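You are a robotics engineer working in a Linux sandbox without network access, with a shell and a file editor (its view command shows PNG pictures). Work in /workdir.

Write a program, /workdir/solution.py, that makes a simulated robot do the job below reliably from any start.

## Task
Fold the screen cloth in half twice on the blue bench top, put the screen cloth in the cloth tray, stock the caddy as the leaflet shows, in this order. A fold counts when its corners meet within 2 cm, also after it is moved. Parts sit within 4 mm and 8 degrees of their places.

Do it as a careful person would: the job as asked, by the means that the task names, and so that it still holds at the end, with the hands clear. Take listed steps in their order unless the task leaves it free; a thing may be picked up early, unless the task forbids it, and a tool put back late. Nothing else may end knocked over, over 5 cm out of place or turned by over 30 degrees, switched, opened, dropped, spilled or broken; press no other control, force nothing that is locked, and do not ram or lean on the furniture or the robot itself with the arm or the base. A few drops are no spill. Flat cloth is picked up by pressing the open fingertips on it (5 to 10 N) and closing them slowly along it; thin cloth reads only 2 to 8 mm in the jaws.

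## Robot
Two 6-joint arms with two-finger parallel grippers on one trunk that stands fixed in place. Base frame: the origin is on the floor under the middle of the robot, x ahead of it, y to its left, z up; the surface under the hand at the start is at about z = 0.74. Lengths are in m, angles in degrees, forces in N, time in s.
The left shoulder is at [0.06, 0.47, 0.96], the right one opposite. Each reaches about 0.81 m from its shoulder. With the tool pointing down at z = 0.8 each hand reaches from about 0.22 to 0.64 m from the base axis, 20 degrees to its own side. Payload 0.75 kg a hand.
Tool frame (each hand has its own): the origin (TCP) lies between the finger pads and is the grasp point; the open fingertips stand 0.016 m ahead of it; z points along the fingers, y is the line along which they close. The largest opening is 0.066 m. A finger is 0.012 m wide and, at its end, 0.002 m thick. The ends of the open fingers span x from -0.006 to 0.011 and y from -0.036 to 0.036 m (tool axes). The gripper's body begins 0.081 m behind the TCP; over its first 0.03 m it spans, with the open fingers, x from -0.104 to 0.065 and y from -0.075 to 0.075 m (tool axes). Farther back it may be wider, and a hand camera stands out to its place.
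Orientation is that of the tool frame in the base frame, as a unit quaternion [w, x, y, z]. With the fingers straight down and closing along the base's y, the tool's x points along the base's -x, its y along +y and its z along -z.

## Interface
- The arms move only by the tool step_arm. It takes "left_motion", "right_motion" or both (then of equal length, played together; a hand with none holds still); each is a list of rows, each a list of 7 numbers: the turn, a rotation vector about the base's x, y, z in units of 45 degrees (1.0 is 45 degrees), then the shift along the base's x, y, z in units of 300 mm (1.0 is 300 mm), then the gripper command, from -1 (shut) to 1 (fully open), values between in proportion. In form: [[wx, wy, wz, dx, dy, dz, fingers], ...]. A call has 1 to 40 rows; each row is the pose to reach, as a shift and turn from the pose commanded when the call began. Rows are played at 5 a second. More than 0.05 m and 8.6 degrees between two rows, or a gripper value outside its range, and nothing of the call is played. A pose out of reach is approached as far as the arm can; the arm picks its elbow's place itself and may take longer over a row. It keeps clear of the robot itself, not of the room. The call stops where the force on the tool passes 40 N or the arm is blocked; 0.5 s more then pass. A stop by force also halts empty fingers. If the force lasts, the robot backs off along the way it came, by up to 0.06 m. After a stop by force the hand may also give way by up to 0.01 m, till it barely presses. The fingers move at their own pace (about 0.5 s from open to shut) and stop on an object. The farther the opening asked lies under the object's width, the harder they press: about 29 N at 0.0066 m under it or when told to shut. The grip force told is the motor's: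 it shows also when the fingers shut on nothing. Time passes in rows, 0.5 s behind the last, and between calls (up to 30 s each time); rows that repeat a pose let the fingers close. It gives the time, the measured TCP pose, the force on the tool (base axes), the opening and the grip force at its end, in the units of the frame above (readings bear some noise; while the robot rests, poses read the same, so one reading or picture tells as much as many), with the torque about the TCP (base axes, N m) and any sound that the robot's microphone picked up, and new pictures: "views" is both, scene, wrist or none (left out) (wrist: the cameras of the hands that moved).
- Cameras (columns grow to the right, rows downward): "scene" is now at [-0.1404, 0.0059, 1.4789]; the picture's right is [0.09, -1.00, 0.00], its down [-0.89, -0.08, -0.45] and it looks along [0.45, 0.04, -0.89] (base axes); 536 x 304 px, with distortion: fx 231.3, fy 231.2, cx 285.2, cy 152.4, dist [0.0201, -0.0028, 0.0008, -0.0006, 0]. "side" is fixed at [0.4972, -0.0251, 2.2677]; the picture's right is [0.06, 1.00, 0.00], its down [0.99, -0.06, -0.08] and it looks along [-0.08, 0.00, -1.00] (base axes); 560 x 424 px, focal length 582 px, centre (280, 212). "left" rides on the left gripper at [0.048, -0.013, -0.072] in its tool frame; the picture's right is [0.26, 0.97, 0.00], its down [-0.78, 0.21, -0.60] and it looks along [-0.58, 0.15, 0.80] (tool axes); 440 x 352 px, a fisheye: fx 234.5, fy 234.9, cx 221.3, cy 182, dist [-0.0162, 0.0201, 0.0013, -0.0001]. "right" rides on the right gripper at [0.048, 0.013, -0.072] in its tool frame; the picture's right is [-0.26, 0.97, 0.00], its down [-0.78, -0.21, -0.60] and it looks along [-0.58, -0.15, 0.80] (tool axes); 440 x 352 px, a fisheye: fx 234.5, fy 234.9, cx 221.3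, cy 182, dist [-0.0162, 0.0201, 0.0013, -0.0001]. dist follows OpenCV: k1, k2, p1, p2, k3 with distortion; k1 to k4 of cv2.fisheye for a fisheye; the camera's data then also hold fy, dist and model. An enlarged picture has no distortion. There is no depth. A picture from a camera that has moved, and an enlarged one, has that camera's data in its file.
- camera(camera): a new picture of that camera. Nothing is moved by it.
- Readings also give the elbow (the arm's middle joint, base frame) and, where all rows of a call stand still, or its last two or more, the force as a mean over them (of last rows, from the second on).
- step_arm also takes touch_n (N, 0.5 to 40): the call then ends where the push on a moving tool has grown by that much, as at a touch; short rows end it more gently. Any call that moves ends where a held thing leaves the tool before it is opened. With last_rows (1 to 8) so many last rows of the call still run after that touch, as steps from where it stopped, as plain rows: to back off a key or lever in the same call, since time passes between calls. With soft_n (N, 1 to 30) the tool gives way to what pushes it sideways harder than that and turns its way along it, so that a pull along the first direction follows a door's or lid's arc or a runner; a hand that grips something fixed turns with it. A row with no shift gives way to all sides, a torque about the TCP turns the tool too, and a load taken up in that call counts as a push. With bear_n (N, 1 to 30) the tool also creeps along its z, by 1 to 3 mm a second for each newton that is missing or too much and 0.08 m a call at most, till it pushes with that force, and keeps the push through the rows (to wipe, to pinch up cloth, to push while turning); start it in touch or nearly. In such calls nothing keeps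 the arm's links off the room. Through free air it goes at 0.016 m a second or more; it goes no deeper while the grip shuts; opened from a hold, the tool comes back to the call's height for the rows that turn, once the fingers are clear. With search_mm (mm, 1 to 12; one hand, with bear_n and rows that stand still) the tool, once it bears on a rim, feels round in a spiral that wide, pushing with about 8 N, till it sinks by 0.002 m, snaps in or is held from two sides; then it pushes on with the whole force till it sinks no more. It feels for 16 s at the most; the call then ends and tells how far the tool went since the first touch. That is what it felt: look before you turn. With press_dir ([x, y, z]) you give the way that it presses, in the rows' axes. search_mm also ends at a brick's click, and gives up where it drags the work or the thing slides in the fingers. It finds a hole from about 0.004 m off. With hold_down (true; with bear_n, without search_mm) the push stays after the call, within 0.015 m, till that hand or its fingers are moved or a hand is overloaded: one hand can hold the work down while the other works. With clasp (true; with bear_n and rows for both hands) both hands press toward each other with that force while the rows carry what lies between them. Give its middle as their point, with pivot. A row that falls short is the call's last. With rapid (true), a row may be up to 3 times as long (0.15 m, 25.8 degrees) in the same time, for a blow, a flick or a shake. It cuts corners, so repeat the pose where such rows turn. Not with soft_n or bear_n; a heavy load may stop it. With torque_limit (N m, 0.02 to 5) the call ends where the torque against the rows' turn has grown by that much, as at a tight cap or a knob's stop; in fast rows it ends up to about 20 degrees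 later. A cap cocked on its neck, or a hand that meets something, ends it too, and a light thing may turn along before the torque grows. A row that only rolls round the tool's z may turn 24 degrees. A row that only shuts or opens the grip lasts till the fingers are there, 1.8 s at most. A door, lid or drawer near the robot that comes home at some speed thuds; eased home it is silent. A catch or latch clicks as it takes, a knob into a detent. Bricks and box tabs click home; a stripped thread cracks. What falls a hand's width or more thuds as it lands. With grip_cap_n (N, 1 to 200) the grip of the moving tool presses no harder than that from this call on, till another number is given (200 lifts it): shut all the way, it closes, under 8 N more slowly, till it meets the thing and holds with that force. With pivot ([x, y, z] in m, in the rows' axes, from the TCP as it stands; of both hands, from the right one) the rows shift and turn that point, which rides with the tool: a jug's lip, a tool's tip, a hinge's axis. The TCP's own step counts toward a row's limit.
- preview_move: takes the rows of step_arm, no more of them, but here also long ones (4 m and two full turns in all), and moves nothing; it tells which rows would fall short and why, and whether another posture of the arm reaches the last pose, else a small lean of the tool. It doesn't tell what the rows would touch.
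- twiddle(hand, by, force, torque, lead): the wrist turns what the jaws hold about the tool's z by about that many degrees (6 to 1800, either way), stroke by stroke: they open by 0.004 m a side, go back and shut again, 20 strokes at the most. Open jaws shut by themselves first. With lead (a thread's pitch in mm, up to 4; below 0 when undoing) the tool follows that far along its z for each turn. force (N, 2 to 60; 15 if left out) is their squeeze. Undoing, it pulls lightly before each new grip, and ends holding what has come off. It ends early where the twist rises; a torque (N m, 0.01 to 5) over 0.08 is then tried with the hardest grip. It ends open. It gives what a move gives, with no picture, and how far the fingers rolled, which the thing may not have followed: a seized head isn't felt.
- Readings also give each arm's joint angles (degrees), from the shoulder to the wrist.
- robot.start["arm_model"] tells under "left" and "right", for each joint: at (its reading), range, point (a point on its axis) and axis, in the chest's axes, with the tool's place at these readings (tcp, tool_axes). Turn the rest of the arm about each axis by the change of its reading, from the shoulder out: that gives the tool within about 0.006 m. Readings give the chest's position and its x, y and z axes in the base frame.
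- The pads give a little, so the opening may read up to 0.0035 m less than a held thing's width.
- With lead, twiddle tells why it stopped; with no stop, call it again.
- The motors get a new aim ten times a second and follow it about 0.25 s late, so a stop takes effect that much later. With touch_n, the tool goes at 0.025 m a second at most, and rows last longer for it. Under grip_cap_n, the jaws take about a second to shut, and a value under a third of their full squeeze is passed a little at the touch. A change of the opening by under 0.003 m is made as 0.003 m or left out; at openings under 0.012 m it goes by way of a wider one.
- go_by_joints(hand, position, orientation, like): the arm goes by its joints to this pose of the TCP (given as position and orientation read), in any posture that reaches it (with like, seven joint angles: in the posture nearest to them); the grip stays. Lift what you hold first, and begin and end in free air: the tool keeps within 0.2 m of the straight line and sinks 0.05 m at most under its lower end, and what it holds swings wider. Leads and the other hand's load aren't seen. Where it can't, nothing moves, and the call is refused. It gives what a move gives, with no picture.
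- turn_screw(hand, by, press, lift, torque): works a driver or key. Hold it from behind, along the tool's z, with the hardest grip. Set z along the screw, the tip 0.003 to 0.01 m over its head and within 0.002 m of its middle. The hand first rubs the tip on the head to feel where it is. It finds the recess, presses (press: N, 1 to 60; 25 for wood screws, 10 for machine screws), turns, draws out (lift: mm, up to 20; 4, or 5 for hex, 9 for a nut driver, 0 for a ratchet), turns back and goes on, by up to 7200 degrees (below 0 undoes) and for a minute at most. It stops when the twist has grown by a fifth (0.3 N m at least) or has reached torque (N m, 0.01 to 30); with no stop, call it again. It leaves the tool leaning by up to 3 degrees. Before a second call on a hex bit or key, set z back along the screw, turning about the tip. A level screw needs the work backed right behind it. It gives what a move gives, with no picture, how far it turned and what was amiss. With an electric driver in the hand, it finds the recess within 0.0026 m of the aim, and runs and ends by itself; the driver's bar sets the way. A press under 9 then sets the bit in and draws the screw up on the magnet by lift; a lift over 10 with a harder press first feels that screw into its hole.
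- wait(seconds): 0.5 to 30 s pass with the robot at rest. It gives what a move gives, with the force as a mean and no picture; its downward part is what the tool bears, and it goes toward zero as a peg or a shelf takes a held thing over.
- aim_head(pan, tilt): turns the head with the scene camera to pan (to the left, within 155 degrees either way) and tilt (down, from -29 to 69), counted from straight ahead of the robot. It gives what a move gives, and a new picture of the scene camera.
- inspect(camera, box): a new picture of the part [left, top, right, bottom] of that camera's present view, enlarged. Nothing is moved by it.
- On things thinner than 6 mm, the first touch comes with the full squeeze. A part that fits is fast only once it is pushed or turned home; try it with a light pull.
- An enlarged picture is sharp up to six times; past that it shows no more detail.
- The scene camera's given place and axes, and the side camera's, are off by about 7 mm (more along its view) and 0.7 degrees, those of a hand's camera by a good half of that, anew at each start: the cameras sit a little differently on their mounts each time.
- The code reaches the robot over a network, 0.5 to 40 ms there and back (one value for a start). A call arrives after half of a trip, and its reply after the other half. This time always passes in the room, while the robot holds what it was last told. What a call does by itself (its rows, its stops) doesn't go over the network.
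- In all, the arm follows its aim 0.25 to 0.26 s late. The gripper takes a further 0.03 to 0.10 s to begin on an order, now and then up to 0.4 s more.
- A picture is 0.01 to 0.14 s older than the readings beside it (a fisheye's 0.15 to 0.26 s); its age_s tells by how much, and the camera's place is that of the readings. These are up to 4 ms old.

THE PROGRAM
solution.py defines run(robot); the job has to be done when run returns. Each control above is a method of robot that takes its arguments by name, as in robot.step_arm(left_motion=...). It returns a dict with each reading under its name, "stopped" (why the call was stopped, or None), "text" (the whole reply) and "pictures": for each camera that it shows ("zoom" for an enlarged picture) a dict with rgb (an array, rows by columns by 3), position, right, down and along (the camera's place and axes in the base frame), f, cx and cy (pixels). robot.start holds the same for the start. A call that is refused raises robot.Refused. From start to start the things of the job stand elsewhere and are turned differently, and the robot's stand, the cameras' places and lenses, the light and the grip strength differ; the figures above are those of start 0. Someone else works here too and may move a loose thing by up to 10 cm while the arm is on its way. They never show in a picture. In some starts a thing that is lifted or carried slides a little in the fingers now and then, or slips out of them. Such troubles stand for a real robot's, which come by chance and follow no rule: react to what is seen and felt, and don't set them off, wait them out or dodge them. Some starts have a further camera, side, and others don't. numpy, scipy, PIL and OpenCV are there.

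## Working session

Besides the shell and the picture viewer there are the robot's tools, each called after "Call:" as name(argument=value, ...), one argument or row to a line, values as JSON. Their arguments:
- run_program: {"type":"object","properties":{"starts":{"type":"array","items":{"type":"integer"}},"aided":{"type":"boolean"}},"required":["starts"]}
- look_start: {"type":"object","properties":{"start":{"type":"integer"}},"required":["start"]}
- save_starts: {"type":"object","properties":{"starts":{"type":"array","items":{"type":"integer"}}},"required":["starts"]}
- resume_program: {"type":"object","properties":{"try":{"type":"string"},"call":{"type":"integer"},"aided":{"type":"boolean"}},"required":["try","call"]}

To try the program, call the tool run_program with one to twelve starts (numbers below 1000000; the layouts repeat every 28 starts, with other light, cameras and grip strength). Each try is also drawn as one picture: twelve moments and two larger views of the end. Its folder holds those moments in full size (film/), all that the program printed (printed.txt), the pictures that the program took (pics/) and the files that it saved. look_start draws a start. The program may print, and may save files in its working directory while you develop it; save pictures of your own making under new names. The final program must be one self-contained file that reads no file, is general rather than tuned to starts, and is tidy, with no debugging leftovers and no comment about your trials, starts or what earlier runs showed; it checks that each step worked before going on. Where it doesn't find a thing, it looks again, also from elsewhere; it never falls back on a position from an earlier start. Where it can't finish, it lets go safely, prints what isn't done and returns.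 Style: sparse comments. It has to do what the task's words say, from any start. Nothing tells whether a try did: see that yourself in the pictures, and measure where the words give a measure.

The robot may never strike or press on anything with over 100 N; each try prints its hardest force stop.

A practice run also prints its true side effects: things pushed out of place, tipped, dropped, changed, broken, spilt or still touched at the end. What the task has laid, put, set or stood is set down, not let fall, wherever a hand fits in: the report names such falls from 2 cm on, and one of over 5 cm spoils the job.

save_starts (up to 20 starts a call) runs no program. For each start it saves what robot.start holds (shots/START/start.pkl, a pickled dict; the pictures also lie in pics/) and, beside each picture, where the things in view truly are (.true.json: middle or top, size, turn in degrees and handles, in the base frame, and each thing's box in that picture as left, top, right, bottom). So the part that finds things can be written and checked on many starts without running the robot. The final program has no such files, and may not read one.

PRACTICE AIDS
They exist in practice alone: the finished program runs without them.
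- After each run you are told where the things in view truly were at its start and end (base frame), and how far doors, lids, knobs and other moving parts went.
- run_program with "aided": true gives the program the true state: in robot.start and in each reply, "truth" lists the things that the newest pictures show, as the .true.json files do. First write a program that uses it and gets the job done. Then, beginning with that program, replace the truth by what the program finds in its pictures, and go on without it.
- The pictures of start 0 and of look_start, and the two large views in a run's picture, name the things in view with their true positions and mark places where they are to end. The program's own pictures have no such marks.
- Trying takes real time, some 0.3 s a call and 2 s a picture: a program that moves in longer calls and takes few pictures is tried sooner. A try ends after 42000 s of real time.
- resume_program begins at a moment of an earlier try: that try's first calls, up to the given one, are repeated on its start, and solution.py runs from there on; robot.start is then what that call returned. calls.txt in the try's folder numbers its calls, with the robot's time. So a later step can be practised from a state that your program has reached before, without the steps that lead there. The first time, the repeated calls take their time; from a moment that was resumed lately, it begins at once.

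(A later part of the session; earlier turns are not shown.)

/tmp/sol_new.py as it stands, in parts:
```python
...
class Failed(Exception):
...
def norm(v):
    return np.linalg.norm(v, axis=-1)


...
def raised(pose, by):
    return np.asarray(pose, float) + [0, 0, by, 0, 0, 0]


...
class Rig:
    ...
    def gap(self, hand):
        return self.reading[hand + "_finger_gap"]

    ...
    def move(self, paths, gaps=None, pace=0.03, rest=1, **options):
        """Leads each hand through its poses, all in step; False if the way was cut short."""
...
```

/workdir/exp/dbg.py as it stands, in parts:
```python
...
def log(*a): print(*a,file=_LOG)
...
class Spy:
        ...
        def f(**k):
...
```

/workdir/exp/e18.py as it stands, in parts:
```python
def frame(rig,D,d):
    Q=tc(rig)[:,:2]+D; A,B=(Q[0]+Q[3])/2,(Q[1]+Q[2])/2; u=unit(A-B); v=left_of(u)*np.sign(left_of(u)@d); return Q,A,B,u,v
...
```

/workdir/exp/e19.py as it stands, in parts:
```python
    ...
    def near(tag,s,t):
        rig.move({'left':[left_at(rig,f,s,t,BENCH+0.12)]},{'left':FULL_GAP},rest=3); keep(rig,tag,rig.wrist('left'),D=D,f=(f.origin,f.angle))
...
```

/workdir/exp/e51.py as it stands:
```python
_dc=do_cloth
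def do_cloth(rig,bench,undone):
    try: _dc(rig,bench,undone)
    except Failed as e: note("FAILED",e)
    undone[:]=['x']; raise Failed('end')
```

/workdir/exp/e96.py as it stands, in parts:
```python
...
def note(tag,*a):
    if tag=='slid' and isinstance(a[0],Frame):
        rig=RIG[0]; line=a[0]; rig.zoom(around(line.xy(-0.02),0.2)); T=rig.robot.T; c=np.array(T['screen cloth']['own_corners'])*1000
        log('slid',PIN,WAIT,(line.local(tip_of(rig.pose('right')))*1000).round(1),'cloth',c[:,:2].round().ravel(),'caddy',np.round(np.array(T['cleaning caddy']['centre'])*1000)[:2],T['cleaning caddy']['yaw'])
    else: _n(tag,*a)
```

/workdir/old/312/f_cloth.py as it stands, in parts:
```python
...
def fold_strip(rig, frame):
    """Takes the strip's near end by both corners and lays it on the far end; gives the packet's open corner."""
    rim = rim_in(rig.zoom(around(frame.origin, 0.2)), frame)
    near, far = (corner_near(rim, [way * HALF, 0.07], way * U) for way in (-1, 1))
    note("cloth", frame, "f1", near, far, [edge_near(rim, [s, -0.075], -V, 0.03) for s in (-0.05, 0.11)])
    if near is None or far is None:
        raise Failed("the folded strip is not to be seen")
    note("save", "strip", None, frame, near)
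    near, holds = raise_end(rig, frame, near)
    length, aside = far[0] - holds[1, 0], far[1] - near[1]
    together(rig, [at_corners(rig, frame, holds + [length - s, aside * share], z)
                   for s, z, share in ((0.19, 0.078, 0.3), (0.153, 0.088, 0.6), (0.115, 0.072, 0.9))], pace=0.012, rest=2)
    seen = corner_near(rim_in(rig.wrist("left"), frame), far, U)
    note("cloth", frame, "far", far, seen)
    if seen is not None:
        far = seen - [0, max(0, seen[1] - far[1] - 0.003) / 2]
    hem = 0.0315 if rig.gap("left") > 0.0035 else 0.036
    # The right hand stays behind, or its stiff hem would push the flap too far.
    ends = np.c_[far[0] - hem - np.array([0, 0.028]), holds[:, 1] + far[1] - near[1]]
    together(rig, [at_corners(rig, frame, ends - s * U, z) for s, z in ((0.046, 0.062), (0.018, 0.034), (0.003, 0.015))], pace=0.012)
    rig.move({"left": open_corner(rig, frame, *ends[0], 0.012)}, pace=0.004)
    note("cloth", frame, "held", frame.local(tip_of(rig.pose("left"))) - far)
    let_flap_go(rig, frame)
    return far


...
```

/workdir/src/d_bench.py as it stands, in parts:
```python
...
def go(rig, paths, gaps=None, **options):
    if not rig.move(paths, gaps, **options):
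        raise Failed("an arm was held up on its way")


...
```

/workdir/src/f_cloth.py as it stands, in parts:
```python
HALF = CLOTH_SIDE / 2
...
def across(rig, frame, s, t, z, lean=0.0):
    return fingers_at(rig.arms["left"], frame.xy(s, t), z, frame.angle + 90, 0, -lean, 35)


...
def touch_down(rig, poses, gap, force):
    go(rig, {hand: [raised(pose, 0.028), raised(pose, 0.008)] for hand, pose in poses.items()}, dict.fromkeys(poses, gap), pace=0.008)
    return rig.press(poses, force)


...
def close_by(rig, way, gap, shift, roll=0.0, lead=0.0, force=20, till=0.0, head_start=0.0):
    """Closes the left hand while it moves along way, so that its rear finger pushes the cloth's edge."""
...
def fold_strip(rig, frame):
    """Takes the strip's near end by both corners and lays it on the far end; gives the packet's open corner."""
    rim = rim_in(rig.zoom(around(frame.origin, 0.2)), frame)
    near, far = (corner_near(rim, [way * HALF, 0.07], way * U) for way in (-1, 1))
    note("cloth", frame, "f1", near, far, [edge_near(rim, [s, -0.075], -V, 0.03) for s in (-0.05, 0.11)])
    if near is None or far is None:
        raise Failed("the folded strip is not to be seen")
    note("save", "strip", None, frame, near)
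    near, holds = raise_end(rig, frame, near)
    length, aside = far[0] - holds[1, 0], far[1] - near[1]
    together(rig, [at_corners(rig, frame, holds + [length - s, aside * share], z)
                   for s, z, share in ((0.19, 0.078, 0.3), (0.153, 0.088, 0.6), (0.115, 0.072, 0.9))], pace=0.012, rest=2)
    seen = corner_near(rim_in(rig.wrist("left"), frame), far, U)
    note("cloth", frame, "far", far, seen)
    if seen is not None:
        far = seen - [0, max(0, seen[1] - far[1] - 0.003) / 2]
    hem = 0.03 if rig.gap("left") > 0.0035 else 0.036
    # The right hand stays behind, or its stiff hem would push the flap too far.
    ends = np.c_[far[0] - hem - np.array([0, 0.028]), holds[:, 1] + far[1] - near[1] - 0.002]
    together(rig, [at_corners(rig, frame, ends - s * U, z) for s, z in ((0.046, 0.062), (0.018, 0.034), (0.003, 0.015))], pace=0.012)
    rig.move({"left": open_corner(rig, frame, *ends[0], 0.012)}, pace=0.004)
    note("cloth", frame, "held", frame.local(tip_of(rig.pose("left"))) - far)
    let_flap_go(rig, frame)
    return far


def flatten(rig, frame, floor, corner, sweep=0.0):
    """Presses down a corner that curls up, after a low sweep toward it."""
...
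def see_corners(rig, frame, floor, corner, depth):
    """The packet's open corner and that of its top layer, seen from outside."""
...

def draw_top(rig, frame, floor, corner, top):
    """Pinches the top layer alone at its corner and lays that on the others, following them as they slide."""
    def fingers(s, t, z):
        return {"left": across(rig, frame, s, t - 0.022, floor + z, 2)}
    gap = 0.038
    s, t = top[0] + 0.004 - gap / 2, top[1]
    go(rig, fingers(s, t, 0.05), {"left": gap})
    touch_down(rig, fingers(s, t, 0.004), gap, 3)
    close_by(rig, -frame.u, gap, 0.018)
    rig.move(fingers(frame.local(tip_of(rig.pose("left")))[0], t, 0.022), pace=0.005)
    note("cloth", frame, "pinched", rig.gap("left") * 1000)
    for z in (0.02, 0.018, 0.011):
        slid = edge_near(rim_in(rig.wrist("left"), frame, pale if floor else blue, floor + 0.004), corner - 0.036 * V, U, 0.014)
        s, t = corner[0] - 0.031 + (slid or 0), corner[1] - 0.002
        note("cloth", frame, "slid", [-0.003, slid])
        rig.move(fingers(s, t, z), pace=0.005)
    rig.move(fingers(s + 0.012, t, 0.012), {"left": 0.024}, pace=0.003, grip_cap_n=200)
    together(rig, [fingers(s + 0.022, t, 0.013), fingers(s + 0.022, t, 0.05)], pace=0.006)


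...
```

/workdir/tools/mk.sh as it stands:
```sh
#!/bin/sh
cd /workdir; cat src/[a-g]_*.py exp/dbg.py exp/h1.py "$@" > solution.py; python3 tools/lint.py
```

View /tmp/a.png

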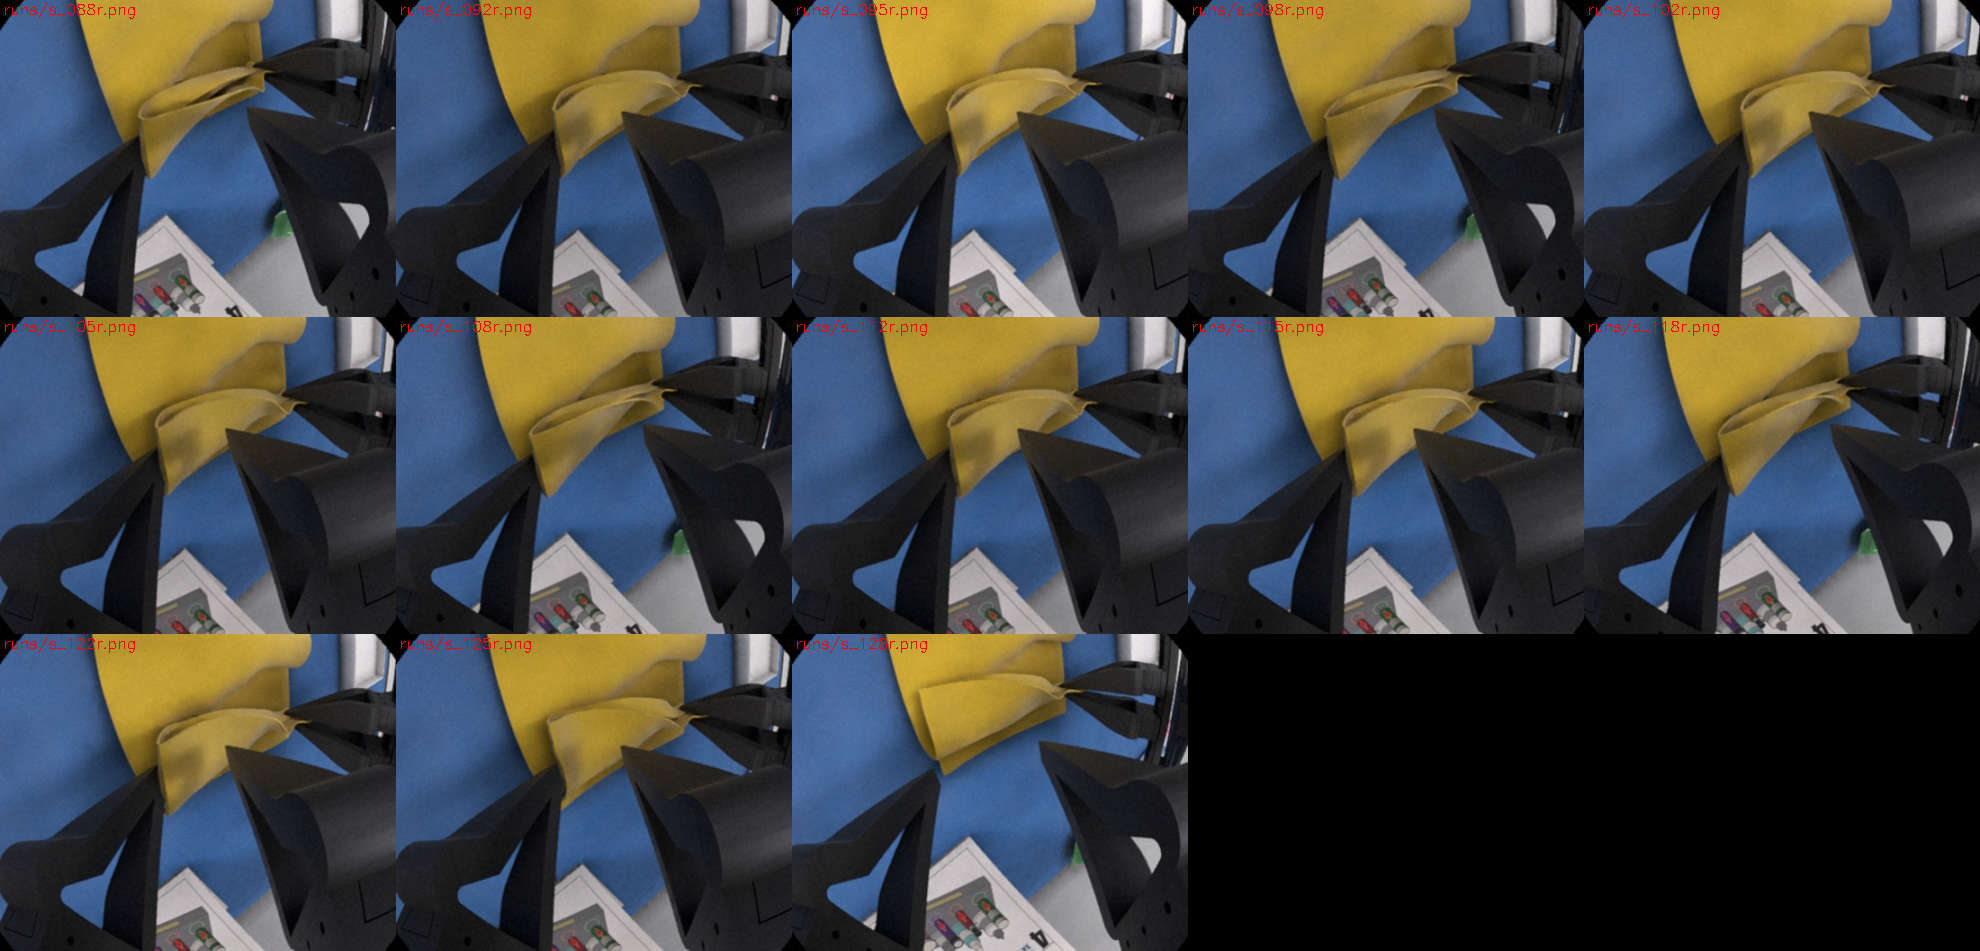

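```bash
cd /workdir && cat > tools/fit3.py <<'EOF'
import sys,re,glob,numpy as np
P=lambda l:np.array([[int(x) for x in p.split()] for p in re.findall(r'\(([-\d ]*)\)',l)])
B=lambda l:[np.array([float(x) for x in p.split()]) for p in re.findall(r'\[([^]]*)\]',l)]
rows=[]
for d in sorted(glob.glob('/workdir/runs/*_start*')):
    r=int(d.split('/')[-1][:3])
    if r not in (238,241,278,279,291,292,297,300,311,323): continue
    L=open(d+'/log.txt').read().split('\n')
    i=[k for k,l in enumerate(L) if l.startswith('SAVE tray')]
    if not i: continue
    b=[l for l in L[:i[0]] if l.startswith('C seen')]; f=[l for l in L[i[0]:] if l.startswith('C first')]; t=[l for l in L[i[0]:] if l.startswith('C seen')]
    if len(b)!=1 or not t or not f: continue
    oh=float(b[0].split()[-2]); p=P(t[0]); q=P(f[0])
    rows.append([B(t[0])[1][0],oh,B(f[0])[1][0],p[2][0],p[1][0],p[0][0],q[2][0],int(re.search(r'max (\d+)',t[0])[1]),p[2][1],p[2][2],B(b[0])[1][0],P(b[0])[2][0],P(b[0])[1][0]])
R=np.array(sorted(rows)); np.set_printoptions(linewidth=200,suppress=True,precision=2,threshold=99999)
print('top-rim oh first | c2 c1 c0 c2first max c2v c2z'); print(R[:,:10].round().astype(int)[:45])
for X,y,n in ((R[:,[0,1]],R[:,3],'seen'),(R[:,[2,1]],R[:,3],'first'),(R[:,[10,1]],R[:,11],'bench')):
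    A=np.c_[X,np.ones(len(X))]; c=np.linalg.lstsq(A,y,rcond=None)[0]; print(n,c,np.std(A@c-y),len(y))
EOF
python3 tools/fit3.py; grep -n "closed_corner(rig, frame, -" old/f_cloth_*.py | grep -i "raised" | head -5; ls old
```

```text
top-rim oh first | c2 c1 c0 c2first max c2v c2z
[[-20   2 -20 -14   6   4 -14  22   6  15]
 [-20   6 -20 -11   9   4 -11  23   2  15]
 [-17   5 -19  -8   8   4 -10  21   1  16]
 [-17   2 -18 -11   6   3 -12  20   7  15]
 [-16   9 -17  -9   8  -1  -9  19   6  10]
 [-16   3 -16 -11   4   3 -12  20   5  16]
 [-16  11 -19  -8   8 -11  -9  24   5  13]
 [-16   3 -22 -11   5   3 -17  19   7  14]
 [-16   3 -15 -13   1   1 -14  23  12  15]
 [-16   6 -17  -6  10   4  -6  19   0  16]
 [-15   3 -16 -12   4   1 -13  20   7  14]
 [-15   7 -16  -8   8   4  -9  18   5  15]
 [-15   8 -17 -17  -1 -11 -17  27  16  13]
 [-15   8 -16  -9   6   1 -10  19   7  15]
 [-15   5 -14 -11   4   2 -12  20  10  14]
 [-15   6 -15 -11   4   2 -11  20   3  16]
 [-14   6 -15 -10   5   2 -11  20  11  14]
 [-14   6 -16  -5   9   6  -7  17   4  12]
 [-14  14 -14   9  25   4   9  25   2   2]
 [-14   2 -14  -9   6   3  -9  19   2  15]
 [-14   6 -15 -10   4   0 -10  21  10  15]
 [-14   9 -14  -8   8   1  -8  18  10  13]
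 [-13   4 -14  -6   7   4  -8  18  -3  15]
 [-13   5 -14  -8   6   4 -10  19   3  16]
 [-13   5 -14  -7   7   3  -7  17   1  15]
 [-13   8 -14  -7   7   0  -9  18   2  15]
 [-13   0 -14 -13   2   2 -13  17   6   6]
 [-13   0 -14  -8   5   3 -10  17   4  14]
 [-12   7 -13  -9   5   2  -9  18   4  15]
 [-12   4 -13  -8   3   3  -9  18   7  15]
 [-12   0 -14 -10   0   2 -10  14   4   8]
 [-12   4 -13  -8   5   2  -9  17   3  15]
 [-12   8 -12  -3  10   3  -4  16   1  15]
 [-12   0 -12  -5   8   5  -5  17   8  14]
 [-12   4 -12  -7   5   3  -7  19  -4  16]
 [-12   5 -13  -8   4   1 -10  17   3  15]
 [-12   5 -12  -8   4   3  -8  18   6  15]
 [-11   4 -14  -7   5   2  -7  14   7   6]
 [-11   6 -12   0  11   4  -1  16   7  14]
 [-11   0 -10 -10  -1   4 -10  15   3   6]
 [-10   3 -11  -7   3   3  -7  17   4  15]
 [-10   3 -12  -5   5   3  -6  17   2  15]
 [-10   9 -10   4  16   2   4  16   7   7]
 [-10   4 -11   1  11   4   0  16   1  16]
 [-10   6 -12  -3   7   2  -4  15  -1  15]]
seen [ 0.43  0.58 -3.74] 13.429332628706248 102
first [ 0.36  0.56 -3.95] 13.481636297488105 102
bench [-0.11  0.69 -2.74] 14.600370170471555 102
old/f_cloth_050.py:205:    rig.move({"left": raised(rig.pose("left"), 0.04), "right": closed_corner(rig, frame, -span / 2 - 0.004, t - 0.004, 0.013)}, pace=0.008)
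old/f_cloth_069.py:205:    rig.move({"left": raised(rig.pose("left"), 0.04), "right": closed_corner(rig, frame, -span / 2 - 0.004, t - 0.004, 0.013)}, pace=0.008)
old/f_cloth_197.py:247:    rig.move({"left": raised(rig.pose("left"), 0.04), "right": closed_corner(rig, frame, -span / 2 - 0.004, t - 0.004, 0.013)}, pace=0.008)
old/f_cloth_220.py:251:    rig.move({"left": raised(rig.pose("left"), 0.04), "right": closed_corner(rig, frame, -span / 2, t, 0.013)}, pace=0.008)
old/f_cloth_237.py:247:    rig.move({"left": raised(rig.pose("left"), 0.04), "right": closed_corner(rig, frame, -span / 2, t, 0.013)}, pace=0.008)
312
316
317
321
325
f_cloth_050.py
f_cloth_069.py
f_cloth_197.py
f_cloth_220.py
f_cloth_237.py
f_cloth_251.py
f_cloth_290.py
f_cloth_292.py
f_cloth_298.py
f_cloth_301.py
src_045
src_074
src_081
```

```bash
cd /workdir && cat tools/f1s.py; python3 - <<'EOF'
import glob,re,numpy as np
P=lambda l:[[int(x) for x in p.split()] for p in re.findall(r'\(([-\d ]*)\)',l)]
for name,rs in (('old',(113,150,173,184)),('new',(208,219,220,226,238,241,278,279,291,292,297,300,311,323,326))):
    A=[]
    for r in rs:
        for d in glob.glob(f'/workdir/runs/{r}_*'):
            try: L=[l for l in open(d+'/log.txt') if l.startswith('C f1')]
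            except: continue
            if L:
                p=P(L[0]); A.append(p[0][:2]+p[1][:2]+p[2]+p[3])
    A=np.array(A); A=A[np.abs(A[:,:4]).max(1)<16]; print(name,len(A),A.mean(0).round(1),A.std(0).round(1)); print(' su',np.unique(A[:,2],return_counts=True)); print(' sv',np.unique(A[:,3],return_counts=True))
    print(np.corrcoef(A.T).round(2))
EOF
```

```text
import glob,re,sys,numpy as np
rows=[]
for d in sorted(glob.glob('/workdir/runs/*_start*')):
    r=int(d.split('/')[-1].split('_')[0])
    if r<int(sys.argv[1]): continue
    try: L=open(d+'/log.txt').read().split('\n')
    except: continue
    f1=[l for l in L if l.startswith('C f1')]; R=[l for l in L if l.startswith('R cloth')]; P=[l for l in L if l.startswith('N pinch')]
    if not(f1 and R and P): continue
    g=[list(map(float,x.split())) for x in re.findall(r'\(([^)]*)\)',f1[0])]
    tk=[l for l in L if l.startswith('C take')]; lf=[float(l.split()[3]) for l in L if l.startswith('N lifted')]
    if not tk: continue
    t=[list(map(float,x.split())) for x in re.findall(r'\(([^)]*)\)',tk[-1])]
    se=[l for l in L if l.startswith('C seen')]
    e=[list(map(float,x.split())) for x in re.findall(r'\(([^)]*)\)',se[-1])][:3] if se else None
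    pg=re.findall(r'\[([^\]]*)\]',P[-1]); 
    rows.append((d.split('/')[-1],g[0],g[1],t[0],lf,float(R[0].split()[3]),float(R[0].split()[5]),e,sum(l.startswith('C pinched') for l in L),pg))
rows.sort(key=lambda r:r[2][1])
for r in rows: print(r[0].replace('_start',':'),'far',*['%3.0f'%x for x in r[1][:2]],'near',*['%3.0f'%x for x in r[2][:2]],'take',*['%3.0f'%x for x in r[3][:2]],'%-18s'%r[4],'max %2.0f xy %2.0f'%r[5:7],'cor',r[8],'*' if r[5]>=20 else ' ',r[7] and ' '.join('(%s)'%' '.join('%.0f'%x for x in c) for c in r[7]))
old 45 [   3.5    6.4    2.5    4.6  147.8   59.7 -150.1   63.8] [1.2 2.4 1.3 2.1 2.6 3.4 3.  2.4]
 su (array([0, 1, 2, 3, 4, 5]), array([ 1, 13,  7, 12, 10,  2]))
 sv (array([1, 2, 3, 4, 5, 6, 7, 8]), array([ 1, 10,  8,  3,  6,  6,  6,  5]))
[[ 1.   -0.55  0.74  0.46  0.05  0.2   0.07 -0.25]
 [-0.55  1.   -0.4  -0.   -0.21 -0.16 -0.21 -0.12]
 [ 0.74 -0.4   1.    0.64  0.05  0.26 -0.01 -0.44]
 [ 0.46 -0.    0.64  1.    0.03  0.17  0.   -0.67]
 [ 0.05 -0.21  0.05  0.03  1.   -0.62  0.97  0.33]
 [ 0.2  -0.16  0.26  0.17 -0.62  1.   -0.62 -0.2 ]
 [ 0.07 -0.21 -0.01  0.    0.97 -0.62  1.    0.43]
 [-0.25 -0.12 -0.44 -0.67  0.33 -0.2   0.43  1.  ]]
new 150 [   4.4    6.4    3.1    4.9  147.8   60.  -150.    64.2] [1.3 2.2 1.3 2.1 2.5 4.1 2.7 2.6]
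 su (array([-1,  0,  1,  2,  3,  4,  5,  6,  7]), array([ 2,  1, 11, 26, 54, 38, 15,  2,  1]))
 sv (array([ 1,  2,  3,  4,  5,  6,  7,  8,  9, 10]), array([ 4, 15, 23, 32, 22, 22, 12, 10,  8,  2]))
[[ 1.   -0.38  0.81  0.46 -0.15  0.15 -0.09 -0.32]
 [-0.38  1.   -0.32  0.24  0.05 -0.39  0.04 -0.17]
 [ 0.81 -0.32  1.    0.51 -0.09  0.22 -0.15 -0.39]
 [ 0.46  0.24  0.51  1.   -0.21 -0.   -0.23 -0.77]
 [-0.15  0.05 -0.09 -0.21  1.   -0.61  0.96  0.35]
 [ 0.15 -0.39  0.22 -0.   -0.61  1.   -0.64 -0.03]
 [-0.09  0.04 -0.15 -0.23  0.96 -0.64  1.    0.39]
 [-0.32 -0.17 -0.39 -0.77  0.35 -0.03  0.39  1.  ]]
```

```bash
cd /workdir && cat tools/ed.py && python3 - <<'EOF'
import re
s=open('src/f_cloth.py').read()
i=s.index('def draw_top')
s=s[:i]+'''def nudge_top(rig, frame, floor, pin, gap=0.032, stroke=0.018):
    """Pins the lower layers with one fingertip, while the other, held a little higher, brushes the top layer toward it."""
    pose = across(rig, frame, *pin - gap / 2 * U, floor + 0.004, 8)
    go(rig, {"left": raised(pose, 0.046)}, {"left": gap})
    touch_down(rig, {"left": pose}, gap, 4)
    close_by(rig, frame.u, gap, stroke / 2, lead=0.002, force=200, till=gap - stroke)
    note("cloth", frame, "stroked", rig.gap("left") * 1000)
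    for _ in range(3):
        if rig.move({"left": raised(rig.pose("left"), 0.04)}, pace=0.008):
            break


def even_up(rig, frame, floor, corner, overhang=None):
    """Lays the top layer's corner flat on the others; gives the open corner and its overhang.

    The third layer may overhang the lower two and hide them; where that is not given, corner tells where they end.
    """
    depth = HALF
    rim, top = see_corners(rig, frame, floor, corner, depth)
    note("cloth", frame, "first", rim, top - rim)
    for limit in (0.009, 0.011, 0.013, np.inf):
        flatten(rig, frame, floor, top)
        rim, top = see_corners(rig, frame, floor, rim, depth)
        if overhang is None:
            overhang = np.clip(rim[0] - corner[0], 0, 0.014)
        lag = rim - [0.7 * overhang, 0.005] - top
        note("cloth", frame, "seen", rim, top - rim, overhang * 1000, lag[0] * 1000)
        if lag[0] < limit:
            break
        nudge_top(rig, frame, floor, np.array([min(rim[0] - 0.004, top[0] + 0.014), top[1] - 0.015]))
        depth = max(rim[0] - top[0], 0.016) + 0.004
        rim, top = see_corners(rig, frame, floor, rim, depth)
        note("cloth", frame, "drawn", rim, top - rim)
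    if norm(lag) > 0.024:
        raise Failed("the folded cloth's corners do not meet")
    return rim, overhang
'''
s=s.replace('hem = 0.03 if rig.gap("left") > 0.0035 else 0.036','hem = 0.034 if rig.gap("left") > 0.0035 else 0.041')
s=s.replace('holds[:, 1] + far[1] - near[1] - 0.002]','holds[:, 1] + far[1] - near[1]]')
open('src/f_cloth.py','w').write(s)
EOF
sh tools/mk.sh exp/e51.py
```

```text
def sub(path,*pairs):
    s=open(path).read()
    for a,b in zip(pairs[::2],pairs[1::2]):
        assert s.count(a)==1,(s.count(a),a)
        s=s.replace(a,b)
    open(path,'w').write(s)
```

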